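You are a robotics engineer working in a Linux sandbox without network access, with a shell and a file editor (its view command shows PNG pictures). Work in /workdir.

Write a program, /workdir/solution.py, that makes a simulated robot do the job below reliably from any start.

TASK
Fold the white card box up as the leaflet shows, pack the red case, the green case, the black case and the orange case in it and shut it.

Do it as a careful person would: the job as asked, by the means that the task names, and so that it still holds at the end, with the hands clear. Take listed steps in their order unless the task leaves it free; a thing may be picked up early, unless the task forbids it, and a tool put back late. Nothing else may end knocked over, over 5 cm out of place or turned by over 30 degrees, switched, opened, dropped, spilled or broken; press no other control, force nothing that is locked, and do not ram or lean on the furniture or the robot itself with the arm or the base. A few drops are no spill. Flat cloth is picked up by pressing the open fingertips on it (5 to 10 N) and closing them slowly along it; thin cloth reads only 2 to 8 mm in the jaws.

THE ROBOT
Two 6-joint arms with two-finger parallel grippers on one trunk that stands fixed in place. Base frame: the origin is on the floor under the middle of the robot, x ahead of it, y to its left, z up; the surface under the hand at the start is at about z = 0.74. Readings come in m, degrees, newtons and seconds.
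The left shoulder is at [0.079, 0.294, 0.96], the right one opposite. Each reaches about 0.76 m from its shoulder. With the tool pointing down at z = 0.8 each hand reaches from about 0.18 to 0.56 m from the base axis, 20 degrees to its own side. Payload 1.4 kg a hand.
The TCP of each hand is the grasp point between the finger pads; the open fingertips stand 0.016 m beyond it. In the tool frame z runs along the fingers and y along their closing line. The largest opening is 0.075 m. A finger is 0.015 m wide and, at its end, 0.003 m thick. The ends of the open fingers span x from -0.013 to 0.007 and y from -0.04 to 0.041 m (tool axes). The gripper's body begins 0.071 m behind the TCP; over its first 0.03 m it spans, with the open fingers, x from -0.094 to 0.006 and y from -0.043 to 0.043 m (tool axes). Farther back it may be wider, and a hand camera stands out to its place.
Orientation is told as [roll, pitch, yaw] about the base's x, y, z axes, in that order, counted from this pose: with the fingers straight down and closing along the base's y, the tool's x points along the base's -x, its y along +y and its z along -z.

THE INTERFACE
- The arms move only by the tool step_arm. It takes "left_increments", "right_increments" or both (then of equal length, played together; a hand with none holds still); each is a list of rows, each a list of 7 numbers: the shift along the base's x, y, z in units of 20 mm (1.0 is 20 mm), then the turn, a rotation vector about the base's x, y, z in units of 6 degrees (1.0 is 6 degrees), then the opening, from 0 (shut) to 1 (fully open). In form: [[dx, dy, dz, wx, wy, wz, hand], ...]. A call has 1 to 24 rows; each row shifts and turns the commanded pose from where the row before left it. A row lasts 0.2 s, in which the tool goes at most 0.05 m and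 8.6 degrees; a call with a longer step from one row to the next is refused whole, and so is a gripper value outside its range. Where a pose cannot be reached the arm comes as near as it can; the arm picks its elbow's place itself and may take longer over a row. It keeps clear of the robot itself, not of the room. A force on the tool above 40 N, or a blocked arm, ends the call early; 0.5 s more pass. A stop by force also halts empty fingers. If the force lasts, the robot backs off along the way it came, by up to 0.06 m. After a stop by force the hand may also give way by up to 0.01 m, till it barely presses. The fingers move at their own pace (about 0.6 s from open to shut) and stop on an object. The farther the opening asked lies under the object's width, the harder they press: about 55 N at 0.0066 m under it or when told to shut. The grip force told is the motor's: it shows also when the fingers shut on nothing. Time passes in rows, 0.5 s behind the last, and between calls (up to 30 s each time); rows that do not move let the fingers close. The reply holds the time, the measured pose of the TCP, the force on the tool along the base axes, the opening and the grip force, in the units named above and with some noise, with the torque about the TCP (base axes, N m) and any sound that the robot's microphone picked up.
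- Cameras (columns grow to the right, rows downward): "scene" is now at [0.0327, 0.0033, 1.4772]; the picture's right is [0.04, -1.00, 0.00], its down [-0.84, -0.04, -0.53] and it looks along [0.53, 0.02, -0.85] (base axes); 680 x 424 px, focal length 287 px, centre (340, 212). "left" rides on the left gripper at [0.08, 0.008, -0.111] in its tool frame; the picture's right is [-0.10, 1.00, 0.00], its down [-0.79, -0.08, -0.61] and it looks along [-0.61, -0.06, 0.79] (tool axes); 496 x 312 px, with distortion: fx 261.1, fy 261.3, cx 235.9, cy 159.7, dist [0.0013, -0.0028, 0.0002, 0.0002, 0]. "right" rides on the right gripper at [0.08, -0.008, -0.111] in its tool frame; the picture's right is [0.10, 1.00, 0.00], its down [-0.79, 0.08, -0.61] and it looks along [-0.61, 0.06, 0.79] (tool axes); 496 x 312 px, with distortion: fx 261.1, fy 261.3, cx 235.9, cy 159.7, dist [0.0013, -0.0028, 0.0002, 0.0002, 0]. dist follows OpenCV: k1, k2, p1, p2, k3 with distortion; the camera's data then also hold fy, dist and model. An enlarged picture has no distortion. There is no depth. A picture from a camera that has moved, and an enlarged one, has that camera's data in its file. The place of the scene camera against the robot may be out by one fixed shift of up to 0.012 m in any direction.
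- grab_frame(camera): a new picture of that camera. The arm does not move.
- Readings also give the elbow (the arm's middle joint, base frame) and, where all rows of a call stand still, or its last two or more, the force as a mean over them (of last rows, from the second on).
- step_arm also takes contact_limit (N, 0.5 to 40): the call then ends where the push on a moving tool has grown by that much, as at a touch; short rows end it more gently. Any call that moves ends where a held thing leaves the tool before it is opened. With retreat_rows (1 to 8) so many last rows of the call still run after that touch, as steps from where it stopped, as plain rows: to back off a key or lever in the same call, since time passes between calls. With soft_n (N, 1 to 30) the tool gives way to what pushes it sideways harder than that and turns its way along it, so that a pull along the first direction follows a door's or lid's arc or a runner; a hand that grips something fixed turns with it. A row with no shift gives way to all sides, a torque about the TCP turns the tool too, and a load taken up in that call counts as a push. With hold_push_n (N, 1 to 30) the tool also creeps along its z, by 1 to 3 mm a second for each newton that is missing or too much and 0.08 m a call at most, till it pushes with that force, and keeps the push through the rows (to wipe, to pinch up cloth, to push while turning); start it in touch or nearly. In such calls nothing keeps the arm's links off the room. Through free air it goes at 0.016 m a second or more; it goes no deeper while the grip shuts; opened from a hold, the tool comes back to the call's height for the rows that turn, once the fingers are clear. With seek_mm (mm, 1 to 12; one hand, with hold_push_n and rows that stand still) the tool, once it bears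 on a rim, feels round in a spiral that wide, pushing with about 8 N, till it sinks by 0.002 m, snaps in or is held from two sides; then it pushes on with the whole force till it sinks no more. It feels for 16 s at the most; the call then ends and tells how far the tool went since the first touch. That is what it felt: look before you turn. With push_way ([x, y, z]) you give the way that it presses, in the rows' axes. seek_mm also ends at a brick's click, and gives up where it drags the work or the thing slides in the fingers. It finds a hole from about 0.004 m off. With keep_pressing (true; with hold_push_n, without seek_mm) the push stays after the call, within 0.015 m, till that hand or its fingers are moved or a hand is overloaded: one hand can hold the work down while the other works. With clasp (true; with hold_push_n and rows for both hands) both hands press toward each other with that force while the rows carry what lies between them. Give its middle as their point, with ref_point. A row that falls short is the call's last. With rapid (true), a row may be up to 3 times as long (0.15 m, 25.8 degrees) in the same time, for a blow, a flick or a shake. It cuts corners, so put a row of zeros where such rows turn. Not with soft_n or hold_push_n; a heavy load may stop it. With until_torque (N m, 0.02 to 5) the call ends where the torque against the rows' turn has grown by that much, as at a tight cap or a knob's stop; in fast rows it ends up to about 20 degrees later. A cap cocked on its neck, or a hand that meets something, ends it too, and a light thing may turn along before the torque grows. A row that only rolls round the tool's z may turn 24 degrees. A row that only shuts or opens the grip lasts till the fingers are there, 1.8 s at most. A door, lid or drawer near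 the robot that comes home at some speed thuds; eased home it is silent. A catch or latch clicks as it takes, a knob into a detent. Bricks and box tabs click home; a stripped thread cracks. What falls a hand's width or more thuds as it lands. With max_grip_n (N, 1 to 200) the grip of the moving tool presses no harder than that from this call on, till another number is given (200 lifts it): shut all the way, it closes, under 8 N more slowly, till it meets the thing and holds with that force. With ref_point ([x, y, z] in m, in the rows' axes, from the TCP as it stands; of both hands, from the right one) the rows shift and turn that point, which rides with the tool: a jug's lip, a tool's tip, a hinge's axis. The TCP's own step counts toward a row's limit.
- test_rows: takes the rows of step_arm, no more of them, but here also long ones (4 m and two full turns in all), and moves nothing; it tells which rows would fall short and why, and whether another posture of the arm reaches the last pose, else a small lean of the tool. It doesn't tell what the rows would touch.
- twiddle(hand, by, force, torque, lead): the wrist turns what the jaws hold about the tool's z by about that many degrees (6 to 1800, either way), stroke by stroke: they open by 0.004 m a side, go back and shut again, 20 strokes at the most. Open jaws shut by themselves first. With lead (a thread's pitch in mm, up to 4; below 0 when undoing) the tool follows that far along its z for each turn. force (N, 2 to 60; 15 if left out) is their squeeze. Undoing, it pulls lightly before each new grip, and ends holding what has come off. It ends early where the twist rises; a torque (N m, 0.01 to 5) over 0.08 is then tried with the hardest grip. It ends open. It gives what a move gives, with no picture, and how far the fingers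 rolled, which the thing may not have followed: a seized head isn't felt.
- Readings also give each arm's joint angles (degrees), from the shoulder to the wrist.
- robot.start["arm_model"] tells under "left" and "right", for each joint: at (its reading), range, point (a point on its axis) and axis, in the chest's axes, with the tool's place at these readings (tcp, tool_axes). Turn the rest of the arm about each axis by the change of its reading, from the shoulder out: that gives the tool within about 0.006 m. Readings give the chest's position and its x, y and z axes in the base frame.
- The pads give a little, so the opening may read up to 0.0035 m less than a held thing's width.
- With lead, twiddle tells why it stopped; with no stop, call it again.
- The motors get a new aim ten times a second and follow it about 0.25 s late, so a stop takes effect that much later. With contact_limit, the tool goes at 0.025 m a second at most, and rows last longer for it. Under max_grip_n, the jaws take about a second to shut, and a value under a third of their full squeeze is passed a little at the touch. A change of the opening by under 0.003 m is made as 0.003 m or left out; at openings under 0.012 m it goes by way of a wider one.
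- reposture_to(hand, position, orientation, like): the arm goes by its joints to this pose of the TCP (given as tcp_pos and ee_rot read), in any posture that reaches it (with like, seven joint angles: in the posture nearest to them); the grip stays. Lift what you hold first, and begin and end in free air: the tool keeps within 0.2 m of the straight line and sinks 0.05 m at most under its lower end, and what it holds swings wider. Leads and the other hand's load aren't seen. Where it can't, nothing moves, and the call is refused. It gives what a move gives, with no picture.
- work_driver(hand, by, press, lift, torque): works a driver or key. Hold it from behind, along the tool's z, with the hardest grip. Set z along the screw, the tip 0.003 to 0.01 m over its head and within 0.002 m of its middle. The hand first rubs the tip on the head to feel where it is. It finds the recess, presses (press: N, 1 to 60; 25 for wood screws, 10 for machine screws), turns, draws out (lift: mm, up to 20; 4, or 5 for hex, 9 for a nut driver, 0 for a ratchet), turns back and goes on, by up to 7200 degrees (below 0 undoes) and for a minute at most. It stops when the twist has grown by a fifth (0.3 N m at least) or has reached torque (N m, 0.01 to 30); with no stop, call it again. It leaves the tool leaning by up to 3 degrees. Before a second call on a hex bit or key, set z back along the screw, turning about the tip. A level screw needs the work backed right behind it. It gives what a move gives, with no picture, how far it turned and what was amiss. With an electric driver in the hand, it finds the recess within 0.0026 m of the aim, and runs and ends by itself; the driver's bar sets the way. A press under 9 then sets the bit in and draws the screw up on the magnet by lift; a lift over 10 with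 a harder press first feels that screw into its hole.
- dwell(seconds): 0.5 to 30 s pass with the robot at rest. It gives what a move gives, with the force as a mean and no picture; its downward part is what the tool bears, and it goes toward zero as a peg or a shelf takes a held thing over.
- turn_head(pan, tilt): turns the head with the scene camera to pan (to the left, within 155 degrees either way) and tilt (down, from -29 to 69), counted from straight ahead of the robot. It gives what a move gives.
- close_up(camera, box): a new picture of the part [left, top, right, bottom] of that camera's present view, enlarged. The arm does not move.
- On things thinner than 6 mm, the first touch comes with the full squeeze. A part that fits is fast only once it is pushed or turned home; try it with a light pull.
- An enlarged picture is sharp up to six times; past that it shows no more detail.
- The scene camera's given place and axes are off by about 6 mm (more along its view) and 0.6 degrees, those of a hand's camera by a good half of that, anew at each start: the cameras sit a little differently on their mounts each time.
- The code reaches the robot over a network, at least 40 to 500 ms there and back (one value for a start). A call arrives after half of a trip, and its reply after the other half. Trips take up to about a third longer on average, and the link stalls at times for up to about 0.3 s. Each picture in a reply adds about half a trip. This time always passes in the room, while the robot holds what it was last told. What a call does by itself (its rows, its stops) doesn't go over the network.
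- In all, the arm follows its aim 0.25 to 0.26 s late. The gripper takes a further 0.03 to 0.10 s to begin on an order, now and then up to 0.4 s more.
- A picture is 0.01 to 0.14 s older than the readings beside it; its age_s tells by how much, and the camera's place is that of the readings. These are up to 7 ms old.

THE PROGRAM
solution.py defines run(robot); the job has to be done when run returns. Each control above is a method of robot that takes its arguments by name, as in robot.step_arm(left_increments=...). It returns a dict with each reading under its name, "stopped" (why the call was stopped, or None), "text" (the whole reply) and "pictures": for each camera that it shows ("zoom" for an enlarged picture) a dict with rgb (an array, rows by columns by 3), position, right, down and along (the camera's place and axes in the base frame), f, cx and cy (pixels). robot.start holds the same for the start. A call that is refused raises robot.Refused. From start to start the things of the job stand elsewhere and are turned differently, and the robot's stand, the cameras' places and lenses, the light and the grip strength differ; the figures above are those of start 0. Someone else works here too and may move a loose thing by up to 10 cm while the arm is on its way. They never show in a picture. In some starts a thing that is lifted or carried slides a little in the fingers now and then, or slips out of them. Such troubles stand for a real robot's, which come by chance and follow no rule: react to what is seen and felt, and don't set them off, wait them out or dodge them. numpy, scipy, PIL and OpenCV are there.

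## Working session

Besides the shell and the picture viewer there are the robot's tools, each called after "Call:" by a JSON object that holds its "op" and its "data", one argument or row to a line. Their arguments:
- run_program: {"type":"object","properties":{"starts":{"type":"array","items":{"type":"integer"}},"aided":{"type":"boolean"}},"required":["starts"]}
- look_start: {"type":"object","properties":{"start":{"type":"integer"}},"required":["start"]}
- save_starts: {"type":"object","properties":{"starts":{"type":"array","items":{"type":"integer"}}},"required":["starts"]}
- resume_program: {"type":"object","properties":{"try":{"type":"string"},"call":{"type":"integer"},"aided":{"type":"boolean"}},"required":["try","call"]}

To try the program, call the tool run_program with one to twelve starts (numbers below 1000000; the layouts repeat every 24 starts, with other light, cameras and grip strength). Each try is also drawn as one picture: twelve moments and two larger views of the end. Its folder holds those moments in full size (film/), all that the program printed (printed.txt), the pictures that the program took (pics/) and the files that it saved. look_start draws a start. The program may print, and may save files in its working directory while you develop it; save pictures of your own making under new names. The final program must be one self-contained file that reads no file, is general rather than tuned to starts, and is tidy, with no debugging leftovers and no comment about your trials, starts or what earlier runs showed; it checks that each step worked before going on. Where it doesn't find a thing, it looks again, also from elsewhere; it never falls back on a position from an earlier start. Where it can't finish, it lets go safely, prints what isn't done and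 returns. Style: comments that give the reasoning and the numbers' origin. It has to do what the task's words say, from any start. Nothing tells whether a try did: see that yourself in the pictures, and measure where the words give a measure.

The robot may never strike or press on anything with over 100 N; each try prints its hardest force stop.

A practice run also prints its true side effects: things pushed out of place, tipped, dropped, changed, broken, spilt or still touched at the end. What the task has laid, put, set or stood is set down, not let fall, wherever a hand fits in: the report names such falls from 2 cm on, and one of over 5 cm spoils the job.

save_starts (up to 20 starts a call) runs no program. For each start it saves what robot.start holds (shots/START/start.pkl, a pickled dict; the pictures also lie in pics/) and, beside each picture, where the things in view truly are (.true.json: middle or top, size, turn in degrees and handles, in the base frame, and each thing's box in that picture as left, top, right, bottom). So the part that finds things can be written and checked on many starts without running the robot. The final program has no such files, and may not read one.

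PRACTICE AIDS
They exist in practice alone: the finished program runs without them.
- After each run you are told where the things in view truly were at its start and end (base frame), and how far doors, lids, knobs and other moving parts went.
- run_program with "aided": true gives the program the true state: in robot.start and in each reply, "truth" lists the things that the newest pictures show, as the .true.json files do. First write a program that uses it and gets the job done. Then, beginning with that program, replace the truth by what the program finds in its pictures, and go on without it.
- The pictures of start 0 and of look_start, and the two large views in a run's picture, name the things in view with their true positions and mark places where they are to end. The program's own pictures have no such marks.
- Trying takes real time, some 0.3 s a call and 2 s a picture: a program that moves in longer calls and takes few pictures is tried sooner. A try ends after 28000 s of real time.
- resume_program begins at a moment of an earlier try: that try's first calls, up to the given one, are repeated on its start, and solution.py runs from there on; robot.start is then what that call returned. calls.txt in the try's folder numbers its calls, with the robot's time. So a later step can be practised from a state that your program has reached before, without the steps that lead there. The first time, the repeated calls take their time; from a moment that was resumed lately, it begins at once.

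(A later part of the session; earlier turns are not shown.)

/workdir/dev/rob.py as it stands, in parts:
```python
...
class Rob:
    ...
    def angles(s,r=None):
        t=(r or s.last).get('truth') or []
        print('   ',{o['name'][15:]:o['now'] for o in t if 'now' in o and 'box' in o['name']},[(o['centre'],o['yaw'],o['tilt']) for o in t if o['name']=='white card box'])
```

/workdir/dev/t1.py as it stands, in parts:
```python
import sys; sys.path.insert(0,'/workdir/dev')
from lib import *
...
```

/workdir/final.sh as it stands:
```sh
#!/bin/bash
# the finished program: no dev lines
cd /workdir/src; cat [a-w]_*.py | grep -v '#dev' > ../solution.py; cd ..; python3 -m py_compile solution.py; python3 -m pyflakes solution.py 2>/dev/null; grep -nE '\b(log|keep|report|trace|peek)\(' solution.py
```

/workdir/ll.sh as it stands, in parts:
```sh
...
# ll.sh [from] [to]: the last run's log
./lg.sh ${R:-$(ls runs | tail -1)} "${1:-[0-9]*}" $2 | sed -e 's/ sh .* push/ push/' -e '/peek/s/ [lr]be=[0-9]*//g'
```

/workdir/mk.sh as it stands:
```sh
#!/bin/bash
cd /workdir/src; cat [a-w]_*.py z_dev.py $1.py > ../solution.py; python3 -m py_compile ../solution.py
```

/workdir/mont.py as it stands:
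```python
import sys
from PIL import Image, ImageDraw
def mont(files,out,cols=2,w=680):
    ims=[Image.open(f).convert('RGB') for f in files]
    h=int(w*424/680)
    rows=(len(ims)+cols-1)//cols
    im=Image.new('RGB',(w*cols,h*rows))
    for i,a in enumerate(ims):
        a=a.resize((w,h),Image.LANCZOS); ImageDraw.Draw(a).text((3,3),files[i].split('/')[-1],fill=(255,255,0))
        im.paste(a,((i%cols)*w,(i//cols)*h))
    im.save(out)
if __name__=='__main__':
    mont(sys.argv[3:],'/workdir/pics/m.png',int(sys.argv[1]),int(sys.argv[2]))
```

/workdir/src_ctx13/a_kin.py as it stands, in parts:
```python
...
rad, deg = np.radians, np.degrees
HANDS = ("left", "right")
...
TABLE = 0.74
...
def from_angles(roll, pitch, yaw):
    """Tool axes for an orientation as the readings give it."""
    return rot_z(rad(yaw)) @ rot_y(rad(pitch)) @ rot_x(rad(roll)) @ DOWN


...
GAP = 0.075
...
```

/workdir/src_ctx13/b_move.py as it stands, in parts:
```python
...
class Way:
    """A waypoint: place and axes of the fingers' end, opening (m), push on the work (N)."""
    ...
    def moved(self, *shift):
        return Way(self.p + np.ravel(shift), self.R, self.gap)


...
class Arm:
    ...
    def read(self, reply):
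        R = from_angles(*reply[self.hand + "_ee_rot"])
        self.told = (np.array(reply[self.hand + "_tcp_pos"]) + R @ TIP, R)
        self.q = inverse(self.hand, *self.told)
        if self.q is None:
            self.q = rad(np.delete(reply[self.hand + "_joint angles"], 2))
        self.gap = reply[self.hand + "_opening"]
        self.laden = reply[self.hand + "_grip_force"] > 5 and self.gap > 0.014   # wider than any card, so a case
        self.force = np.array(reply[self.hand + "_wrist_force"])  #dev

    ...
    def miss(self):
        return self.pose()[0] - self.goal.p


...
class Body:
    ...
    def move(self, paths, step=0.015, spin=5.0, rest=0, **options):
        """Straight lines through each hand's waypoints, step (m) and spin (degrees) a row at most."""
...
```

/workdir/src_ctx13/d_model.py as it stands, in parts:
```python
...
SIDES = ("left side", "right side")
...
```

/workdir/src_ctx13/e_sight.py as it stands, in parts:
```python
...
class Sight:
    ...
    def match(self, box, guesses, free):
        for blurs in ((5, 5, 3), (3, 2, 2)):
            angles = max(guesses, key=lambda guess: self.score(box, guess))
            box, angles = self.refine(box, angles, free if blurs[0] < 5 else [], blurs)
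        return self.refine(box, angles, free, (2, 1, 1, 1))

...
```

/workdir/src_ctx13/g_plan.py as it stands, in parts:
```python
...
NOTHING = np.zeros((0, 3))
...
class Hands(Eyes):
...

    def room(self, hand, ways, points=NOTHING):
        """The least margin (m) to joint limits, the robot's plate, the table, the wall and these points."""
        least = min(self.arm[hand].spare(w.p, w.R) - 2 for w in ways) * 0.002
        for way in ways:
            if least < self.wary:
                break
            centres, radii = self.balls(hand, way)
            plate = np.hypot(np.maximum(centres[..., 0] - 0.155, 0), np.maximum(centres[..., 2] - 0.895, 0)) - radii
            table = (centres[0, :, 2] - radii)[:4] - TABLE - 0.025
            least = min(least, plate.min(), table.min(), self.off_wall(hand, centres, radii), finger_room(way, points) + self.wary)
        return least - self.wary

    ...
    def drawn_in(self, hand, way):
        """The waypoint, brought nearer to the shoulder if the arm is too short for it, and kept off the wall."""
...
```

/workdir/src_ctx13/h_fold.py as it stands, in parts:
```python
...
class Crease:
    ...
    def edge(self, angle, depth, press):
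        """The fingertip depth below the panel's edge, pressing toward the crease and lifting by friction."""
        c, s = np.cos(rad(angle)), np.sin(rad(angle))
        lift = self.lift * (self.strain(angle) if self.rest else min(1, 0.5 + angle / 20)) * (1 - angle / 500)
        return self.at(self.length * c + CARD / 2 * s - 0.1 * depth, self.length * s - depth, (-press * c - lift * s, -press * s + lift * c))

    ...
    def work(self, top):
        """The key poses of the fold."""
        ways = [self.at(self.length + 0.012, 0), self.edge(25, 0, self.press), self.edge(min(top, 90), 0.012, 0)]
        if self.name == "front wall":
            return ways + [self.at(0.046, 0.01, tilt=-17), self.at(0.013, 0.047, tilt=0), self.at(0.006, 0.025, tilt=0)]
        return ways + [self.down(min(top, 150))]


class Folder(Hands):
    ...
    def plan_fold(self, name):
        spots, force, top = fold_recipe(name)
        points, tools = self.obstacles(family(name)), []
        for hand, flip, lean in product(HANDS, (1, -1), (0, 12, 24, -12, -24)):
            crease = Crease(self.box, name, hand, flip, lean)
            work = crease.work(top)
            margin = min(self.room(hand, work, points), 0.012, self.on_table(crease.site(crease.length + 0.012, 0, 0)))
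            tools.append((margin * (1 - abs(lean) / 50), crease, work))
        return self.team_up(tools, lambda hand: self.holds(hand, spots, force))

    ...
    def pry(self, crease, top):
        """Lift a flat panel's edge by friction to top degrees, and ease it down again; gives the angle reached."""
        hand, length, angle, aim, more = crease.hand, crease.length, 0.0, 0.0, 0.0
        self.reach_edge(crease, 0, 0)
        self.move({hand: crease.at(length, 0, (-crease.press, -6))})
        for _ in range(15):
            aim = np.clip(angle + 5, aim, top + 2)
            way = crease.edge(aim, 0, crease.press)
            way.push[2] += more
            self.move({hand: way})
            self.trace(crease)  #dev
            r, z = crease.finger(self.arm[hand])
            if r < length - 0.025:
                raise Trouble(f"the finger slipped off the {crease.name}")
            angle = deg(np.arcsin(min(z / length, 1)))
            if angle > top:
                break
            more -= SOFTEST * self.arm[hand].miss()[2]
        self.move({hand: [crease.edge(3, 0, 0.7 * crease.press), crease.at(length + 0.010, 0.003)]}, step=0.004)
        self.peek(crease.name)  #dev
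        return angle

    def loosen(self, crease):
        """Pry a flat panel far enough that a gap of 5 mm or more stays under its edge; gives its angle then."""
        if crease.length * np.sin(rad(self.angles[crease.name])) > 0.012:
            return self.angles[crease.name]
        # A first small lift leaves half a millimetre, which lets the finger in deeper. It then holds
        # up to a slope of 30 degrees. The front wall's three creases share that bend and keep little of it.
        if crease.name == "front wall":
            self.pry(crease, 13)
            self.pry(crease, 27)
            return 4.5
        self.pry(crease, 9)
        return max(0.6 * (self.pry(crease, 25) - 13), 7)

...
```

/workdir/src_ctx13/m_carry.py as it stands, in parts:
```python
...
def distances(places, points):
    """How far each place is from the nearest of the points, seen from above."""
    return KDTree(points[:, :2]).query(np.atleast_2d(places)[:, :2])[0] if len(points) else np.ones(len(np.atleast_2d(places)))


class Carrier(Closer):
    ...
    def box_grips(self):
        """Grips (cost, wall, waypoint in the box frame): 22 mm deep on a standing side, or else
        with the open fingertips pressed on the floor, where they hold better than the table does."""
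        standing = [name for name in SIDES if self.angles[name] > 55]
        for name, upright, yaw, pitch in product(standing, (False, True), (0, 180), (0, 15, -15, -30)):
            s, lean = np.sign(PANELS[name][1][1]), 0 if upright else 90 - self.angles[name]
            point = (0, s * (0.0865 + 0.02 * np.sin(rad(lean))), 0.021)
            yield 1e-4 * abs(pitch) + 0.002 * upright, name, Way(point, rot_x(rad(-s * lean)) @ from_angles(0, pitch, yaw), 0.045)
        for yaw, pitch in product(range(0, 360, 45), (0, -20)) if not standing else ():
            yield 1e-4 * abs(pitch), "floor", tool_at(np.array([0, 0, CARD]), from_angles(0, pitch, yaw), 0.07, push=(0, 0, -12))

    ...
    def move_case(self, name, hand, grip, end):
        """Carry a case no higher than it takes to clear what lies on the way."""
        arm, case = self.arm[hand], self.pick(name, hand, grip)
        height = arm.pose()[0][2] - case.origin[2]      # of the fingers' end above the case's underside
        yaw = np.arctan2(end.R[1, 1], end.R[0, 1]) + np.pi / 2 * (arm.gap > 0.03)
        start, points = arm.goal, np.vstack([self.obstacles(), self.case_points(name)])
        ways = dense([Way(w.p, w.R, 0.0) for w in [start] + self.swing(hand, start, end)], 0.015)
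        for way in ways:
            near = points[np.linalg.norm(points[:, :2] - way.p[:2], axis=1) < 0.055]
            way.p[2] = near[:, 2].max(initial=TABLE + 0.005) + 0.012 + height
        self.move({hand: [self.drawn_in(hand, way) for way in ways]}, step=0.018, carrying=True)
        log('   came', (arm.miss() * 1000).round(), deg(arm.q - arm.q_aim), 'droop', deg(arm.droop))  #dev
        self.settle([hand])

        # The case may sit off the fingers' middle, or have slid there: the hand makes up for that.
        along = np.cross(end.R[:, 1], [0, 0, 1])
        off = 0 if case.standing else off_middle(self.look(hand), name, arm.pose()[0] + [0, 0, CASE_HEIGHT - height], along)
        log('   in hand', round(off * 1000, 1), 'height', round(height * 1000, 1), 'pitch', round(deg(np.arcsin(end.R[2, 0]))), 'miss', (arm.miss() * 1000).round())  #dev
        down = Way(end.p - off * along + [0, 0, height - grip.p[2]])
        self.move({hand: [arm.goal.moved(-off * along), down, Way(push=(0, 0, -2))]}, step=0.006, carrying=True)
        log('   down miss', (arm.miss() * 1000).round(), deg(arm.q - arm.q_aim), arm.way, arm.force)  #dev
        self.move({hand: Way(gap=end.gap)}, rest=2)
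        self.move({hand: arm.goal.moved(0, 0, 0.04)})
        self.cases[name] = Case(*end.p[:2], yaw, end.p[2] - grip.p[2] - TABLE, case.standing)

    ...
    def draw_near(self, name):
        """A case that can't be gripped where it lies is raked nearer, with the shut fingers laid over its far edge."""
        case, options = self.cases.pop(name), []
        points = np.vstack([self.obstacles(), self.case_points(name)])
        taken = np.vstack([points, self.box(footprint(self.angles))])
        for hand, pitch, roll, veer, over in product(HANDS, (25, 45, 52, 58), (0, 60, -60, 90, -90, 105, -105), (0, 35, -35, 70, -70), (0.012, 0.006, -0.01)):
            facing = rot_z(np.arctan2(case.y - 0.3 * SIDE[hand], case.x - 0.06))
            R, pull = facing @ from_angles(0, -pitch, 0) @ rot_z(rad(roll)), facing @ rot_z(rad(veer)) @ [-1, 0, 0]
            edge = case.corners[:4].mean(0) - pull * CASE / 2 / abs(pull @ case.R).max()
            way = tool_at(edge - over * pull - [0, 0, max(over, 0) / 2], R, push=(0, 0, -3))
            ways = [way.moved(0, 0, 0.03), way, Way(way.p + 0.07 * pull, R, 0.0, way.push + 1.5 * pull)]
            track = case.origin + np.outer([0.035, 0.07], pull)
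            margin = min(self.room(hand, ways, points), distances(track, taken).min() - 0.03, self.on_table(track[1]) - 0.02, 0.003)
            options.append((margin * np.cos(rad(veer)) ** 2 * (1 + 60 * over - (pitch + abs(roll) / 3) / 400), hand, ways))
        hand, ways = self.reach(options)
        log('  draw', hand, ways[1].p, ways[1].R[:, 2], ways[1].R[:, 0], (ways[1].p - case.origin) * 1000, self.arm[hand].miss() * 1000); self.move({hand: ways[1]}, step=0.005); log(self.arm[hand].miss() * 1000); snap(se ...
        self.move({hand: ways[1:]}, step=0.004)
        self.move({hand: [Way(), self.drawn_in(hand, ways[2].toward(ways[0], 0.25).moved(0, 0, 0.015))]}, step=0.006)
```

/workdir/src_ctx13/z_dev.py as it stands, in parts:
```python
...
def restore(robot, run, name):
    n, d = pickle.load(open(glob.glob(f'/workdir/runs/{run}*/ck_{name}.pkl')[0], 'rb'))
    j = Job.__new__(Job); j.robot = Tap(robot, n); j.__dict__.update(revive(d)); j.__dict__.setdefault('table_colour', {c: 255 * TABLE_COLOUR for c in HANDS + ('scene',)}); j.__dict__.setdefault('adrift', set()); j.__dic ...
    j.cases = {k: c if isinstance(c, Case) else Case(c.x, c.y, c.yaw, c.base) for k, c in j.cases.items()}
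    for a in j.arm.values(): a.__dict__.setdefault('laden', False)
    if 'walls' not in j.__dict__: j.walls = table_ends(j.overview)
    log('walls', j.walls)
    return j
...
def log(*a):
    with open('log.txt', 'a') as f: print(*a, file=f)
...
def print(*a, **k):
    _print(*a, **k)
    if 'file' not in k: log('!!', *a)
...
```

Call:
{"op": "resume_program", "data": {
  "try": "113_start1",
  "call": 559
}}

```text
start 1: the program ran to its end; ended at 1054 s after 4 calls; force stops 0; side effects: order box lid is still touched; picture: runs/115_start1/film.png
truly, at the start (base frame, m): white card box middle [0.43, 0.041, 0.741], turned -80.0 degrees; red case middle [0.338, 0.214, 0.749], turned 14.0 degrees; white card box inside top [0.432, 0.041, 0.743], turned -80.0 degrees; green case middle [0.409, 0.305, 0.749], turned -96.0 degrees; black case middle [0.335, -0.193, 0.749], turned -61.0 degrees; orange case middle [0.5, -0.164, 0.749], turned 130.0 degrees; white card box left front ear middle [0.327, 0.132, 0.741], turned to -0.0 degrees (shut 90.0, open 0.0); white card box left side middle [0.411, 0.147, 0.741], turned to 0.0 degrees (shut 90.0, open 0.0); white card box left back ear middle [0.492, 0.162, 0.741], turned to 0.0 degrees (shut 90.0, open 0.0); white card box front wall middle [0.348, 0.026, 0.741], turned to -0.0 degrees (shut 90.0, open 0.0); white card box wall top middle [0.324, 0.021, 0.741], turned to -0.0 degrees (shut 90.0, open 0.0); white card box inner wall middle [0.3, 0.017, 0.741], turned to 0.0 degrees (shut 90.0, open 0.0); white card box right front ear middle [0.366, -0.081, 0.741], turned to -0.0 degrees (shut 90.0, open 0.0); white card box back wall middle [0.512, 0.056, 0.741], turned to -0.0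 degrees (shut 90.0, open 0.0); white card box left lid wing middle [0.574, 0.167, 0.741], turned to 0.0 degrees (shut 90.0, open 0.0); white card box right side middle [0.45, -0.066, 0.741], turned to 0.0 degrees (shut 90.0, open 0.0)
truly, at the end (base frame, m): white card box middle [0.423, 0.026, 0.742], turned -1.0 degrees; red case middle [0.346, 0.388, 0.749], turned 0.0 degrees; white card box inside top [0.423, 0.027, 0.743], turned -1.0 degrees; green case middle [0.434, 0.386, 0.749], turned -90.0 degrees; white card box lid middle [0.425, 0.187, 0.741], turned to 0.1 degrees (shut 90.0, open 0.0); white card box back wall middle [0.424, 0.109, 0.741], turned to -0.1 degrees (shut 90.0, open 0.0); white card box right lid wing middle [0.506, 0.188, 0.757], turned to 93.9 degrees (shut 90.0, open 0.0); white card box right back ear middle [0.487, 0.082, 0.763], turned to 91.7 degrees (shut 90.0, open 0.0); white card box lid flap middle [0.426, 0.26, 0.742], turned to 0.4 degrees (shut 90.0, open 0.0); white card box left back ear middle [0.361, 0.084, 0.764], turned to 90.8 degrees (shut 90.0, open 0.0); white card box left lid wing middle [0.327, 0.191, 0.741], turned to 0.0 degrees (shut 90.0, open 0.0); white card box right side middle [0.51, 0.025, 0.763], turned to 88.6 degrees (shut 90.0, open 0.0); white card box left side middle [0.336, 0.026, 0.763], turned to 88.6 degrees (shut 90.0, open 0.0); white card box inner wall middle [0.423, -0.029, 0.764], turned to 98.1 degrees (shut 90.0, open 0.0); white card box wall top middle [0.423, -0.033, 0.785], turned to 80.8 degrees (shut 90.0, open 0.0); card box leaflet middle [0.86, 0.114, 0.873], turned -83.0 degrees
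truly, parts that move: white card box left front ear turns from 90 (shut) to 0 (open) degrees: -0 at the start, -0 to -0 on the way, -0 at the end; white card box left side turns from 90 (shut) to 0 (open) degrees: 0 at the start, 0 to 88.6 on the way, 88.6 at the end; white card box left back ear turns from 90 (shut) to 0 (open) degrees: 0 at the start, 0 to 90.8 on the way, 90.8 at the end; white card box front wall turns from 90 (shut) to 0 (open) degrees: -0 at the start, -0 to -0 on the way, -0 at the end; white card box wall top turns from 90 (shut) to 0 (open) degrees: -0 at the start, -0 to 80.8 on the way, 80.8 at the end; white card box inner wall turns from 90 (shut) to 0 (open) degrees: 0 at the start, 0 to 98.1 on the way, 98.1 at the end; white card box right front ear turns from 90 (shut) to 0 (open) degrees: -0 at the start, -0 to -0 on the way, -0 at the end; white card box back wall turns from 90 (shut) to 0 (open) degrees: -0 at the start, -0.1 to -0 on the way, -0.1 at the end
None [-13.3, 2.3, -0.6] [0.3345, 0.2001, 0.7758] [15.4, 12.8, 0.0, 146.1, 7.1, 96.7, 102.6]
None [-15.3, 2.0, -1.0] [0.3346, 0.2001, 0.7757] [15.4, 12.9, 0.0, 146.1, 7.1, 96.7, 102.6]
None [-13.4, 1.3, -0.9] [0.3344, 0.1999, 0.7757] [15.5, 12.8, 0.0, 146.2, 7.0, 96.8, 102.7]
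None [-0.1, 0.3, 0.9] [0.4189, 0.1788, 0.8439] [16.0, 7.6, 0.0, 144.4, -8.0, 98.2, 108.6]
```

```bash
cd /workdir && awk '/^P20 /,/^P27 /' runs/113_start2/log.txt | grep -v 'share' | cut -c1-200; awk '/^P9 /,/^P11 /' runs/113_start2/log.txt | grep -v '^         ' | cut -c1-200; python3 - <<'E'
import glob,re,collections
c=collections.Counter()
for f in sorted(glob.glob('/workdir/runs/11[03]_*/log.txt')):
    for blk in re.split(r'(?m)^(?=P\d+ )',open(f).read()):
        n=re.match(r"P\d+.*\['(.*)'\]",blk); m=re.search(r"plan \S+ (\w+) (\{.*\})",blk)
        if n and m and n[1] in('wall top','front wall','lid','flap'): c[n[1],m[1],m[2]]+=1
for k in sorted(c): print(k,c[k])
E
```

```text
P20 call 773 t 1129 cpu 52: ['red'] 0
    fit red  (0.4940, 0.3902, -0.3) 0.17
   seen red [-6.   0.2]
    fit red  (0.4925, 0.3784, 4.5) 1.06
    fit red  (0.4886, 0.3911, 40.7) 1.37
   seen red None
!! Trying again: the red case has been moved
 s22 (0.4587, 0.0218, 86.1) [ 1.7 -1.2  0.1] [0. 0.] fw=90 wt=90 iw=90 flap=50 ls=90 lfe=90 lbe=88 lw=93 rs=90 rfe=90 rbe=86 rw=93
    fit red  (0.4393, 0.4062, 0.3) 0.1
P21 call 788 t 1146 cpu 54: ['red'] 1
    fit red  (0.4347, 0.4087, -0.7) 0.13
   seen red [-4.6  2.6]
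    fit red  (0.4338, 0.4099, 0.1) 0.14
   seen red [-0.9  1.2]
    fit red  (0.4327, 0.4098, 0.1) 0.16
   seen red [-1.1 -0.1]
   came [-4.  1. -1.] [ 0.16 -0.37  0.89 -0.18 -0.08  0.28] droop [-0.1  -0.37  0.44 -0.17 -0.05 -0.08]
   in hand 0.0 height 4.9 pitch 0 miss [ 0. -1.  1.]
   down miss [-3. -0.  3.] [ 0.25 -0.62  0.5   0.24 -0.07 -0.13] [ 1.    1.    1.   -1.   -0.14 -1.  ] [1.  0.3 4.3]
 s23 (0.4587, 0.0218, 86.1) [ 1.7 -1.2  0.1] [0. 0.] fw=90 wt=90 iw=90 flap=50 ls=90 lfe=90 lbe=88 lw=93 rs=90 rfe=90 rbe=86 rw=93
P22 call 809 t 1176 cpu 55: ['green'] 0
  draw left [0.76 0.07 0.76] [ 0.75 -0.25 -0.62] [ 0.32  0.95 -0.  ] [23.92 -7.96 15.  ] [-4.17 -0.44 -1.11]
[ 1.48 -2.64  4.85]
 s24 (0.4587, 0.0218, 86.1) [ 1.7 -1.2  0.1] [0. 0.] fw=90 wt=90 iw=90 flap=50 ls=90 lfe=90 lbe=88 lw=93 rs=90 rfe=90 rbe=86 rw=93
    fit green  (0.7359, 0.0752, 79.1) 0.09
P23 call 822 t 1206 cpu 56: ['green'] 1
  draw left [0.76 0.07 0.76] [ 0.75 -0.25 -0.62] [ 0.32  0.95 -0.  ] [23.88 -7.94 15.  ] [-4.86 -1.35 -1.99]
[-0.03 -3.35  4.33]
 s25 (0.4587, 0.0218, 86.1) [ 1.7 -1.2  0.1] [0. 0.] fw=90 wt=90 iw=90 flap=50 ls=90 lfe=90 lbe=88 lw=93 rs=90 rfe=90 rbe=86 rw=93
    fit green  (0.7337, 0.0758, 79.0) 0.09
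P24 call 835 t 1235 cpu 58: ['green'] 2
  draw left [0.76 0.07 0.75] [ 0.75 -0.25 -0.62] [ 0.32  0.95 -0.  ] [29.56 -9.84 12.  ] [-4.96 -1.35  3.14]
[ 1.93 -3.38  6.15]
 s26 (0.4587, 0.0218, 86.1) [ 1.7 -1.2  0.1] [0. 0.] fw=90 wt=90 iw=90 flap=50 ls=90 lfe=90 lbe=88 lw=93 rs=90 rfe=90 rbe=86 rw=93
    fit green  (0.6846, 0.0953, 74.2) 0.09
P25 call 848 t 1265 cpu 60: ['green'] 3
  draw left [0.71 0.08 0.75] [ 0.67 -0.22 -0.71] [-0.07  0.93 -0.35] [ 29.87 -15.26  14.12] [-3.52 -1.02 -4.36]
[-1.93 -2.15  0.08]
 s27 (0.4587, 0.0218, 86.0) [ 1.7 -1.2  0. ] [0. 0.] fw=90 wt=90 iw=90 flap=50 ls=90 lfe=90 lbe=88 lw=93 rs=90 rfe=90 rbe=86 rw=93
    fit green  (0.6302, 0.1132, 76.4) 0.09
P26 call 861 t 1292 cpu 62: ['green'] 4
    fit green  (0.6284, 0.1133, 75.5) 0.11
   seen green [-1.8  0.1]
    fit green  (0.6277, 0.1133, 76.6) 0.12
   seen green [-0.7  0. ]
    fit green  (0.6253, 0.1131, 77.4) 0.16
   seen green [-2.4 -0.2]
   came [-3.  1. -4.] [ 0.05  0.55 -0.23  0.61 -0.17 -0.13] droop [-0.31 -0.9   1.19 -0.39  0.03 -0.22]
   in hand 0.0 height 2.6 pitch -30 miss [ 0. -2.  2.]
   down miss [-4. -2.  0.] [ 0.27  0.02 -0.17  0.66 -0.2  -0.09] [ 1.  1.  1. -1. -1. -1.] [-1.   1.   4.7]
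 s28 (0.4587, 0.0218, 86.1) [ 1.7 -1.2  0.1] [0. 0.] fw=90 wt=90 iw=90 flap=50 ls=90 lfe=90 lbe=88 lw=93 rs=90 rfe=90 rbe=86 rw=93
P27 call 887 t 1331 cpu 63: ['black'] 0
P9 call 301 t 422 cpu 23: ['wall top'] 0
  plan 0.0223 right {'flip': -1, 'lean': 0}
  carry left (0.4200, 0.0200, 90.0) 13
  check 0.0
!! Trying again: the fingers missed the side wall
 s11 (0.4305, -0.0023, -179.9) [ 2.5 -0.3  0.1] [0.   0.05] ls=56 lfe=76 lbe=87 rs=67 rfe=80 rbe=85
P10 call 319 t 452 cpu 25: ['left side'] 1
  plan 0.0274 right {'flip': -1, 'lean': 0}
  check 0.0
     ls r [-2. 29.] miss [ 2. -1. -1.] sh 0.0 0.0 push [-10.4  -2.5] gap 45.6
 s12 (0.4305, -0.0017, -179.8) [ 2.5 -0.7  0.2] [0.   0.05] ls=71 lfe=77 lbe=87 rs=68 rfe=80 rbe=86
P11 call 355 t 502 cpu 27: ['wall top'] 0
('flap', 'left', "{'flip': 1, 'lean': 0}") 21
('front wall', 'right', "{'flip': -1, 'lean': -12}") 4
('front wall', 'right', "{'flip': -1, 'lean': 0}") 14
('front wall', 'right', "{'flip': -1, 'lean': 12}") 4
('lid', 'left', "{'flip': 1, 'lean': 0}") 6
('lid', 'left', "{'flip': 1, 'lean': 12}") 18
('wall top', 'right', "{'flip': -1, 'lean': 0}") 57
('wall top', 'right', "{'flip': -1, 'lean': 12}") 1
```

```bash
cd /workdir && for d in runs/110_* runs/113_*; do echo -n "$(basename $d): "; grep -E '^     fw [lr] .* gap [0-4]\.[0-9]$' $d/log.txt | awk '{printf "%s ", $NF}'; echo; done; awk '/^P8 /,/^P10 /' runs/113_start2/log.txt | grep -E '^ s[0-9]' | cut -c1-200; sed -n '301,312p' runs/113_start2/calls.txt
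```

```text
110_start10: 
110_start11: 2.5 2.5 0.0 
110_start12: 2.5 2.5 0.0 
110_start13: 2.7 2.7 0.0 
110_start14: 2.5 2.5 0.0 
110_start15: 2.6 2.6 
110_start2: 2.3 2.3 0.0 
110_start4: 2.5 2.5 0.0 
110_start5: 2.4 2.5 0.0 
110_start8: 2.7 2.7 0.0 
113_start0: 2.6 2.6 0.0 
113_start1: 2.2 2.5 0.0 
113_start10: 2.5 2.5 0.0 
113_start13: 2.4 2.7 0.0 
113_start15: 2.3 2.3 0.0 
113_start2: 2.3 2.3 0.0 
113_start3: 2.6 2.6 0.0 
113_start6: 2.6 2.6 0.0 
113_start7: 2.5 2.5 0.0 
113_start9: 2.6 2.6 0.0 
 s10 (0.4305, -0.0020, -179.7) [ 3.5 -0.   0.3] [0.01 0.05] ls=68 lfe=80 lbe=86 rs=68 rfe=81 rbe=86
 s11 (0.4305, -0.0023, -179.9) [ 2.5 -0.3  0.1] [0.   0.05] ls=56 lfe=76 lbe=87 rs=67 rfe=80 rbe=85
301 422.2 s close_up
302 424.1 s test_rows
303 424.6 s test_rows
304 428.6 s step_arm
305 432.4 s step_arm
306 433.2 s step_arm
307 434.0 s step_arm
308 435.0 s step_arm
309 435.1 s close_up
310 436.5 s step_arm
311 440.6 s step_arm
312 441.5 s step_arm
```

```bash
cd /workdir && cat > src/x2.py <<'E'
def run(robot):
    print(robot.start['text'][:400])
    Image.fromarray(robot.close_up(camera='scene', box=[230,120,450,300])['pictures']['zoom']['rgb']).save('q01.png')
    Image.fromarray(robot.grab_frame(camera='left')['pictures']['left']['rgb']).save('q02.png')
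    Image.fromarray(robot.grab_frame(camera='right')['pictures']['right']['rgb']).save('q03.png')
E
./mk.sh x2
```

```text
(no output)
```

Call:
{"op": "resume_program", "data": {
  "try": "113_start2",
  "call": 310
}}

```text
start 2: the program ran to its end; ended at 437 s after 3 calls; force stops 0; side effects: order box left side is still touched; picture: runs/116_start2/film.png
truly, at the start (base frame, m): white card box middle [0.483, -0.074, 0.741], turned 39.0 degrees; red case middle [0.587, 0.096, 0.749], turned -85.0 degrees; white card box inside top [0.482, -0.073, 0.743], turned 39.0 degrees; green case middle [0.735, 0.075, 0.749], turned 168.0 degrees; black case middle [0.44, -0.269, 0.749], turned 146.0 degrees; orange case middle [0.333, -0.302, 0.749], turned -1.0 degrees; white card box left front ear middle [0.453, -0.208, 0.741], turned to -0.0 degrees (shut 90.0, open 0.0); slim brass core middle [0.39, -0.38, 0.751], turned -90.0 degrees; white card box left side middle [0.399, -0.142, 0.741], turned to 0.0 degrees (shut 90.0, open 0.0); stout brass core middle [0.39, -0.44, 0.751], turned -90.0 degrees; yellow mould half middle [0.48, -0.41, 0.748], turned -90.0 degrees; white card box left back ear middle [0.347, -0.077, 0.741], turned to 0.0 degrees (shut 90.0, open 0.0); white card box front wall middle [0.535, -0.139, 0.741], turned to -0.0 degrees (shut 90.0, open 0.0); white card box wall top middle [0.551, -0.158, 0.741], turned to -0.0 degrees (shut 90.0, open 0.0); white card box inner wall middle [0.566, -0.177, 0.741], turned to 0.0 degrees (shut 90.0, open 0.0); bush block middle [0.57, -0.41, 0.75], turned -90.0 degrees
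truly, at the end (base frame, m): white card box middle [0.428, -0.002, 0.742], turned 90.0 degrees; red case middle [0.497, 0.388, 0.749], turned -91.0 degrees; white card box inside top [0.426, -0.002, 0.743], turned 90.0 degrees; green case middle [0.735, 0.075, 0.749], turned 168.0 degrees; black case middle [0.44, -0.269, 0.749], turned 146.0 degrees; orange case middle [0.333, -0.302, 0.749], turned -1.0 degrees; white card box left side middle [0.428, -0.106, 0.754], turned to 36.6 degrees (shut 90.0, open 0.0); white card box left back ear middle [0.369, -0.091, 0.774], turned to 86.9 degrees (shut 90.0, open 0.0); white card box left front ear middle [0.493, -0.089, 0.776], turned to 76.8 degrees (shut 90.0, open 0.0); white card box back wall middle [0.344, -0.002, 0.742], turned to 0.0 degrees (shut 90.0, open 0.0); white card box front wall middle [0.511, -0.001, 0.742], turned to 0.0 degrees (shut 90.0, open 0.0); white card box wall top middle [0.536, -0.001, 0.742], turned to -0.0 degrees (shut 90.0, open 0.0); white card box left lid wing middle [0.264, -0.101, 0.742], turned to 0.0 degrees (shut 90.0, open 0.0); white card box inner wall middle [0.56, -0.001, 0.742], turned to -0.0 degrees (shut 90.0, open 0.0); white card box right back ear middle [0.367, 0.07, 0.771], turned to 86.7 degrees (shut 90.0, open 0.0); white card box right front ear middle [0.49, 0.069, 0.772], turned to 79.3 degrees (shut 90.0, open 0.0)
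truly, parts that move: white card box left front ear turns from 90 (shut) to 0 (open) degrees: -0 at the start, -0.7 to 149.6 on the way, 76.8 at the end; white card box left side turns from 90 (shut) to 0 (open) degrees: 0 at the start, 0 to 134.5 on the way, 36.6 at the end; white card box left back ear turns from 90 (shut) to 0 (open) degrees: 0 at the start, -0.7 to 170.9 on the way, 86.9 at the end; white card box front wall turns from 90 (shut) to 0 (open) degrees: -0 at the start, -0 to 0.1 on the way, 0 at the end; white card box wall top turns from 90 (shut) to 0 (open) degrees: -0 at the start, -0 to -0 on the way, -0 at the end; white card box inner wall turns from 90 (shut) to 0 (open) degrees: 0 at the start, 0 to 0 on the way, -0 at the end; white card box lid flap turns from 90 (shut) to 0 (open) degrees: 0 at the start, 0 to 0 on the way, 0 at the end; white card box right lid wing turns from 90 (shut) to 0 (open) degrees: 0 at the start, 0 to 0 on the way, 0 at the end
time: 436.5
left_tcp_pos: [0.4251, -0.1076, 0.7931]
left_ee_rot: [-3.3, -18.0, 0.0]
left_wrist_force: [-3.4, 1.9, 2.8]
left_torque: [-0.04, 0.0, 0.0]
left_opening: 0.0456
left_grip_force: 0.6
left_joint angles: [48.2, 67.4, 0.0, 42.1, 55.8, 101.0, 46.3]
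left_elbow: [0.2361, 0.1031, 1.0611]
right_tcp_pos: [0.2696, -0.4048, 0.9471]
right_ee_rot: [-2.4, -1.2, -2.1]
right_wrist_force: [0.6, -0.4, -0.3
```

```bash
cd /workdir && python3 mont.py 3 520 runs/116_start2/q0*.png
```

```text
(no output)
```

View /workdir/pics/m.png

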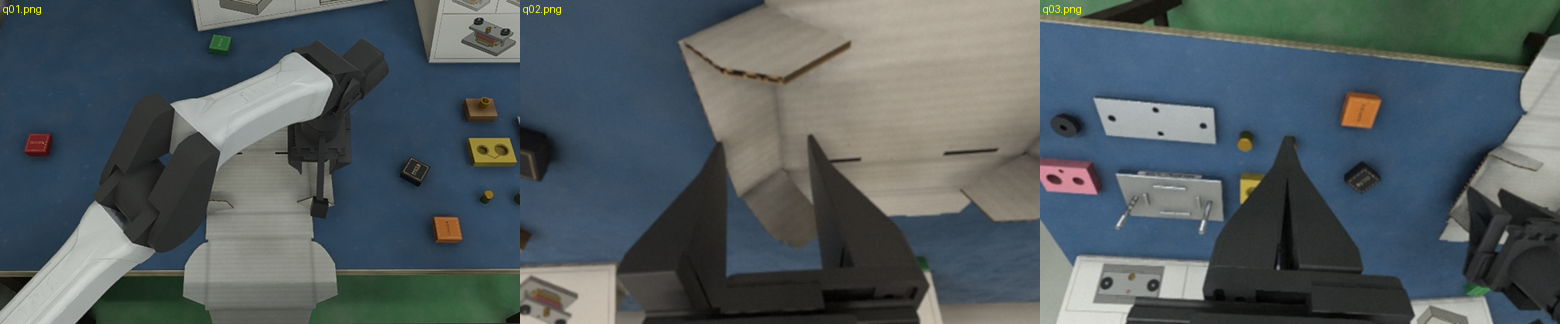

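```bash
cd /workdir && python3 - <<'E'
import sys; sys.path.insert(0,'/workdir/dev'); from ed import *
sub('m_carry.py', "@ from_angles(0, pitch, yaw), 0.045)", "@ from_angles(0, pitch, yaw), gap)")
sub('m_carry.py', """            point = (0, s * (0.0865 + 0.02 * np.sin(rad(lean))), 0.021)
""", """            point = (0, s * (0.0865 + 0.02 * np.sin(rad(lean))), 0.021)
            gap = min(0.045 + 0.06 * np.cos(rad(self.angles[name] + lean)), GAP)    # wider where the wall's top leans out of the jaws
""")
sub('m_carry.py', "[arm.goal.moved(-off * along), down, Way(push=(0, 0, -2))]", "[self.drawn_in(hand, arm.goal.moved(-off * along)), down, Way(push=(0, 0, -2))]")
sub('m_carry.py', "self.move({hand: arm.goal.moved(0, 0, 0.04)})", "self.move({hand: self.drawn_in(hand, arm.goal.moved(0, 0, 0.04))})")
sub('m_carry.py', "(0.012, 0.006, -0.01)):", "(0.016, 0.011, 0.006, -0.01)):")
sub('m_carry.py', "margin = min(self.room(hand, ways, points), distances(track, taken)", "margin = min(self.room(hand, ways, points, 0.012), distances(track, taken)")
sub('g_plan.py', '''    def room(self, hand, ways, points=NOTHING):
        """The least margin (m) to joint limits, the robot's plate, the table, the wall and these points."""''',
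'''    def room(self, hand, ways, points=NOTHING, above=0.025):
        """The least margin (m) to joint limits, the robot's plate, the wall, these points, and a height above the table."""''')
sub('g_plan.py', "- TABLE - 0.025\n", "- TABLE - above\n")
sub('b_move.py', '"_grip_force"] > 5 and self.gap > 0.014   # wider than any card, so a case', '"_grip_force"] > 12 and self.gap > 0.014   # a grip on more than card, so on a case')
sub('h_fold.py', """        for _ in range(15):
            aim = np.clip(angle + 5, aim, top + 2)
            way = crease.edge(aim, 0, crease.press)
""", """        aside = self.arm[hand].miss() * [1, 1, 0]   # the finger stays where it has met the edge
        for _ in range(20):
            aim = np.clip(angle + 5, aim, top + 2)
            way = crease.edge(aim, 0, crease.press)
            way.p += aside
""")
sub('h_fold.py', "np.sin(rad(self.angles[crease.name])) > 0.012:", "np.sin(rad(self.angles[crease.name])) > 0.009:")
sub('h_fold.py', "product(HANDS, (1, -1), (0, 12, 24, -12, -24)):", "product(HANDS, (1, -1), (0, 12, -12) + (24, -24) * (name in SIDES)):")
E
cat > src/x1.py <<'E'
def run(robot):
    global PEEK, STOP
    STOP = lambda j, steps: steps[0] == 'flap' or j.tries[steps[0]] > 1
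    j = restore(robot, '113_start1', 15)
    try: j.work()
    except Stop: pass
PEEK = ('wing',)
E
./mk.sh x1
```

```text
(no output)
```

Call:
{"op": "resume_program", "data": {
  "try": "113_start1",
  "call": 522,
  "aided": true
}}

```text
start 1: the program ran to its end; ended at 1091 s after 61 calls; force stops 0; side effects: none; picture: runs/117_start1/film.png
truly, at the start (base frame, m): white card box middle [0.43, 0.041, 0.741], turned -80.0 degrees; red case middle [0.338, 0.214, 0.749], turned 14.0 degrees; white card box inside top [0.432, 0.041, 0.743], turned -80.0 degrees; green case middle [0.409, 0.305, 0.749], turned -96.0 degrees; black case middle [0.335, -0.193, 0.749], turned -61.0 degrees; orange case middle [0.5, -0.164, 0.749], turned 130.0 degrees; white card box left front ear middle [0.327, 0.132, 0.741], turned to -0.0 degrees (shut 90.0, open 0.0); white card box left side middle [0.411, 0.147, 0.741], turned to 0.0 degrees (shut 90.0, open 0.0); white card box left back ear middle [0.492, 0.162, 0.741], turned to 0.0 degrees (shut 90.0, open 0.0); white card box front wall middle [0.348, 0.026, 0.741], turned to -0.0 degrees (shut 90.0, open 0.0); white card box wall top middle [0.324, 0.021, 0.741], turned to -0.0 degrees (shut 90.0, open 0.0); white card box inner wall middle [0.3, 0.017, 0.741], turned to 0.0 degrees (shut 90.0, open 0.0); white card box right front ear middle [0.366, -0.081, 0.741], turned to -0.0 degrees (shut 90.0, open 0.0); white card box back wall middle [0.512, 0.056, 0.741], turned to -0.0 degrees (shut 90.0, open 0.0); white card box left lid wing middle [0.574, 0.167, 0.741], turned to 0.0 degrees (shut 90.0, open 0.0); white card box right side middle [0.45, -0.066, 0.741], turned to 0.0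 degrees (shut 90.0, open 0.0)
truly, at the end (base frame, m): white card box middle [0.422, 0.026, 0.742], turned -1.0 degrees; red case middle [0.346, 0.388, 0.749], turned 0.0 degrees; white card box inside top [0.422, 0.028, 0.743], turned -1.0 degrees; green case middle [0.434, 0.386, 0.749], turned -90.0 degrees; black case middle [0.335, -0.193, 0.749], turned -61.0 degrees; orange case middle [0.328, -0.284, 0.749], turned 136.0 degrees; pressure plate middle [0.375, -0.45, 0.744], turned -90.0 degrees; stout brass core middle [0.39, -0.34, 0.751], turned -90.0 degrees; slim brass core middle [0.39, -0.28, 0.751], turned -90.0 degrees; thumb nut middle [0.39, -0.565, 0.747], turned -90.0 degrees; white card box left lid wing middle [0.344, 0.191, 0.757], turned to 95.6 degrees (shut 90.0, open 0.0); white card box lid flap middle [0.425, 0.261, 0.742], turned to 0.0 degrees (shut 90.0, open 0.0); yellow mould half middle [0.48, -0.31, 0.748], turned -90.0 degrees; mould clamp middle [0.51, -0.45, 0.776], turned -90.0 degrees; thumb nut middle [0.39, -0.63, 0.747], turned -90.0 degrees; white card box lid middle [0.424, 0.188, 0.741], turned to 0.0 degrees (shut 90.0, open 0.0)
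truly, parts that move: white card box left front ear turns from 90 (shut) to 0 (open) degrees: -0 at the start, -0.3 to 139.2 on the way, 89.5 at the end; white card box left side turns from 90 (shut) to 0 (open) degrees: 0 at the start, 0 to 134.3 on the way, 88.6 at the end; white card box left back ear turns from 90 (shut) to 0 (open) degrees: 0 at the start, -0.3 to 172 on the way, 90.8 at the end; white card box front wall turns from 90 (shut) to 0 (open) degrees: -0 at the start, -0 to 90.9 on the way, 89.4 at the end; white card box wall top turns from 90 (shut) to 0 (open) degrees: -0 at the start, -0 to 97.9 on the way, 80.8 at the end; white card box inner wall turns from 90 (shut) to 0 (open) degrees: 0 at the start, 0 to 108.2 on the way, 98.1 at the end; white card box right front ear turns from 90 (shut) to 0 (open) degrees: -0 at the start, -0 to 138.1 on the way, 89.5 at the end; white card box back wall turns from 90 (shut) to 0 (open) degrees: -0 at the start, -0.4 to 0.6 on the way, -0.1 at the end
```

```bash
cd /workdir && grep -v '^         lw' runs/117_start1/log.txt | sed -e 's/ sh .* push/ push/' | cut -c1-150
```

```text
walls {'left': np.float64(0.6350000000000013), 'right': np.float64(0.6849999999999999)}
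 s17 (0.4213, 0.0268, 90.3) [0.3 0.8 0.3] [0. 0.] fw=90 wt=90 iw=90 ls=90 lfe=90 lbe=92 rs=90 rfe=90 rbe=93 rw=95
P16 call 524 t 0 cpu 2: ['left wing'] 0
  plan 0.0177 left {'flip': 1, 'lean': 0}
  check 0.0
     lw l [41.  4.] miss [-1. -1.  1.] push [-13.4   1.4] gap 44.7
     lw l [40.  7.] miss [-1. -1.  0.] push [-13.6   0.6] gap 44.7
        peek 20 iw=98 ls=89 lbe=91 lw=1 rs=89 rbe=92 rw=94
     lw l [40.  4.] miss [-0. -1.  1.] push [-13.4   1.4] gap 44.7
     lw l [37.  7.] miss [-2. -2.  0.] push [-13.6   0.6] gap 44.7
     lw l [36.  8.] miss [-2. -1. -2.] push [-13.6  -0.8] gap 44.7
     lw l [36.  9.] miss [-2. -1. -1.] push [-13.6  -0.9] gap 44.7
     lw l [35. 10.] miss [-3. -1. -2.] push [-13.5  -1.1] gap 44.7
     lw l [35. 11.] miss [-3. -1. -1.] push [-13.5  -1. ] gap 44.7
     lw l [35. 12.] miss [-3. -1. -1.] push [-13.4  -1.2] gap 44.7
     lw l [34. 14.] miss [-3. -1. -1.] push [-13.4  -1.4] gap 44.7
     lw l [34. 14.] miss [-3. -1. -1.] push [-13.3  -1.7] gap 44.7
     lw l [33. 14.] miss [-3. -1. -1.] push [-13.3  -1.5] gap 44.7
     lw l [33. 15.] miss [-3. -1. -0.] push [-13.3  -1.4] gap 44.7
        peek 21 iw=98 ls=89 lbe=91 lw=8 rs=89 rbe=92 rw=94
     lw l [-29.   5.] miss [-6.  2.  1.] push [-2.9 -8.8] gap 43.5
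        peek 22 iw=98 ls=89 lbe=91 lw=172 rs=89 rbe=92 rw=94
 s18 (0.4220, 0.0269, 89.2) [-0.   0.9  0.2] [0. 0.] fw=90 wt=90 iw=90 ls=90 lfe=90 lbe=92 lw=98 rs=90 rfe=90 rbe=93 rw=96
P17 call 583 t 1089 cpu 4: ['flap'] 0
```

```bash
cd /workdir && cat > src/x1.py <<'E'
def run(robot):
    global PEEK, STOP
    STOP = lambda j, steps: steps[0] == 'black' or j.tries[steps[0]] > 4
    j = restore(robot, '113_start2', 22)
    try: j.work()
    except Stop: pass
E
./mk.sh x1
```

```text
(no output)
```

Call:
{"op": "resume_program", "data": {
  "try": "113_start2",
  "call": 809,
  "aided": true
}}

```text
start 2: the program ran to its end; ended at 1267 s after 54 calls; force stops 0; side effects: none; picture: runs/118_start2/film.png
truly, at the start (base frame, m): white card box middle [0.483, -0.074, 0.741], turned 39.0 degrees; red case middle [0.587, 0.096, 0.749], turned -85.0 degrees; white card box inside top [0.482, -0.073, 0.743], turned 39.0 degrees; green case middle [0.735, 0.075, 0.749], turned 168.0 degrees; black case middle [0.44, -0.269, 0.749], turned 146.0 degrees; orange case middle [0.333, -0.302, 0.749], turned -1.0 degrees; white card box left front ear middle [0.453, -0.208, 0.741], turned to -0.0 degrees (shut 90.0, open 0.0); slim brass core middle [0.39, -0.38, 0.751], turned -90.0 degrees; white card box left side middle [0.399, -0.142, 0.741], turned to 0.0 degrees (shut 90.0, open 0.0); stout brass core middle [0.39, -0.44, 0.751], turned -90.0 degrees; yellow mould half middle [0.48, -0.41, 0.748], turned -90.0 degrees; white card box left back ear middle [0.347, -0.077, 0.741], turned to 0.0 degrees (shut 90.0, open 0.0); white card box front wall middle [0.535, -0.139, 0.741], turned to -0.0 degrees (shut 90.0, open 0.0); white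 card box wall top middle [0.551, -0.158, 0.741], turned to -0.0 degrees (shut 90.0, open 0.0); white card box inner wall middle [0.566, -0.177, 0.741], turned to 0.0 degrees (shut 90.0, open 0.0); bush block middle [0.57, -0.41, 0.75], turned -90.0 degrees
truly, at the end (base frame, m): white card box middle [0.457, 0.023, 0.742], turned -4.0 degrees; red case middle [0.428, 0.053, 0.752], turned 176.0 degrees; white card box inside top [0.457, 0.024, 0.743], turned -4.0 degrees; green case middle [0.488, 0.005, 0.752], turned 85.0 degrees; black case middle [0.44, -0.269, 0.749], turned 146.0 degrees; orange case middle [0.333, -0.302, 0.749], turned -1.0 degrees; slim brass core middle [0.39, -0.38, 0.751], turned -90.0 degrees; stout brass core middle [0.39, -0.44, 0.751], turned -90.0 degrees; pressure plate middle [0.375, -0.55, 0.744], turned -90.0 degrees; yellow mould half middle [0.48, -0.41, 0.748], turned -90.0 degrees; white card box left lid wing middle [0.386, 0.191, 0.757], turned to 91.6 degrees (shut 90.0, open 0.0); white card box lid flap middle [0.471, 0.25, 0.755], turned to 52.3 degrees (shut 90.0, open 0.0); mould clamp middle [0.51, -0.55, 0.776], turned -90.0 degrees; brass sprue bush middle [0.57, -0.41, 0.762], turned -90.0 degrees; thumb nut middle [0.39, -0.665, 0.747], turned -90.0 degrees; white card box lid middle [0.467, 0.184, 0.742], turned to 0.1 degrees (shut 90.0, open 0.0)
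truly, parts that move: white card box left front ear turns from 90 (shut) to 0 (open) degrees: -0 at the start, -0 to 116.9 on the way, 89.5 at the end; white card box left side turns from 90 (shut) to 0 (open) degrees: 0 at the start, 0 to 92.2 on the way, 88.6 at the end; white card box left back ear turns from 90 (shut) to 0 (open) degrees: 0 at the start, 0 to 86.9 on the way, 86.4 at the end; white card box front wall turns from 90 (shut) to 0 (open) degrees: -0 at the start, -0 to 90.5 on the way, 89.4 at the end; white card box wall top turns from 90 (shut) to 0 (open) degrees: -0 at the start, -0 to 97.8 on the way, 80.7 at the end; white card box inner wall turns from 90 (shut) to 0 (open) degrees: 0 at the start, 0 to 108.7 on the way, 98.2 at the end; white card box back wall turns from 90 (shut) to 0 (open) degrees: 0 at the start, -0.6 to 0.2 on the way, -0 at the end; white card box left lid wing turns from 90 (shut) to 0 (open) degrees: 0 at the start, 0 to 172 on the way, 91.6 at the end
```

```bash
cd /workdir && grep -v 'share' runs/118_start2/log.txt | cut -c1-150
```

```text
walls {'left': np.float64(0.5350000000000013), 'right': np.float64(0.74)}
 s24 (0.4587, 0.0218, 86.1) [ 1.7 -1.2  0.1] [0. 0.] fw=90 wt=90 iw=90 flap=50 ls=90 lfe=90 lbe=88 lw=93 rs=90 rfe=90 rbe=86 rw=93
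P23 call 811 t 0 cpu 2: ['green'] 0
  draw left [0.77 0.06 0.75] [ 0.8  -0.27 -0.53] [-0.32 -0.95 -0.  ] [ 33.41 -11.11  10.  ] [-3.92 -1.6  -2.18]
[ 0.12 -2.67  4.78]
 s25 (0.4587, 0.0218, 86.1) [ 1.7 -1.2  0.1] [0. 0.] fw=90 wt=90 iw=90 flap=50 ls=90 lfe=90 lbe=88 lw=93 rs=90 rfe=90 rbe=86 rw=93
    fit green  (0.6834, 0.0873, -2.0) 0.09
P24 call 824 t 1202 cpu 4: ['green'] 1
  draw left [0.72 0.07 0.75] [ 0.67 -0.23 -0.71] [-0.05  0.93 -0.35] [ 34.26 -17.18  12.12] [-1.82 -2.62  3.13]
[-1.59 -1.5   0.04]
 s26 (0.4587, 0.0218, 86.1) [ 1.7 -1.2  0.1] [0. 0.] fw=90 wt=90 iw=90 flap=50 ls=90 lfe=90 lbe=88 lw=93 rs=90 rfe=90 rbe=86 rw=93
    fit green  (0.6316, 0.1040, -0.1) 0.09
P25 call 837 t 1230 cpu 6: ['green'] 2
    fit green  (0.6316, 0.1037, -0.6) 0.09
   seen green [ 0.  -0.4]
    fit green  (0.6315, 0.1056, -0.0) 0.09
   seen green [-0.1  1.9]
    fit green  (0.6291, 0.1063, 0.5) 0.13
   seen green [-2.4  0.7]
   came [-1.  0. -2.] [ 0.1   0.42 -0.43  0.44  0.2   0.04] droop [-0.11 -0.34  1.09 -0.41  0.01 -0.12]
   in hand 0.0 height 3.2 pitch -30 miss [-0. -1.  3.]
   down miss [ 0.  2. -0.] [ 0.04  0.19 -0.53  0.77  0.53 -0.21] [ 1.  1.  1. -1.  1. -1.] [-1.5  0.7  4.3]
 s27 (0.4587, 0.0218, 86.1) [ 1.7 -1.2  0.1] [0. 0.] fw=90 wt=90 iw=90 flap=50 ls=90 lfe=90 lbe=88 lw=93 rs=90 rfe=90 rbe=86 rw=93
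    fit green  (0.4904, 0.0047, -3.7) 0.1
P26 call 863 t 1266 cpu 8: ['black'] 0
```

```bash
cd /workdir && ./final.sh; wc -l solution.py; grep -n 'snap\|stop_info\|open(' solution.py
```

```text
2440 solution.py
295:        log("STOP", stop[:150]); stop_info(self, stop)  #dev
1449:        Let go at once, the panel snaps back and loses some of its set.
2061:        log('  draw', hand, ways[1].p, ways[1].R[:, 2], ways[1].R[:, 0], (ways[1].p - case.origin) * 1000, self.arm[hand].miss() * 1000); self.move({hand: ways[1]}, step=0.005); log(self.arm[hand].miss() * 1000); snap(self, hand)  #dev
2355:    pickle.dump((j.robot.n, plainify(d)), open(f'ck_{name}.pkl', 'wb'))
2371:    n, d = pickle.load(open(glob.glob(f'/workdir/runs/{run}*/ck_{name}.pkl')[0], 'rb'))
2378:def snap(j, what):
2394:    with open('log.txt', 'a') as f: print(*a, file=f)
2408:    pickle.dump(plainify(dict(view=v, box=box, angles=angles, truth=j.robot.truth, prior=(j.box, j.guesses(), sorted(j.loose)))), open(f's{j.s:02d}.pkl', 'wb'))
2429:def stop_info(j, stop):
2434:        snap(j, np.vstack([a[0][0][:10], b[0][0][:10]])); snap(j, 'left'); snap(j, 'right')bash: ./final.sh: Permission denied
```

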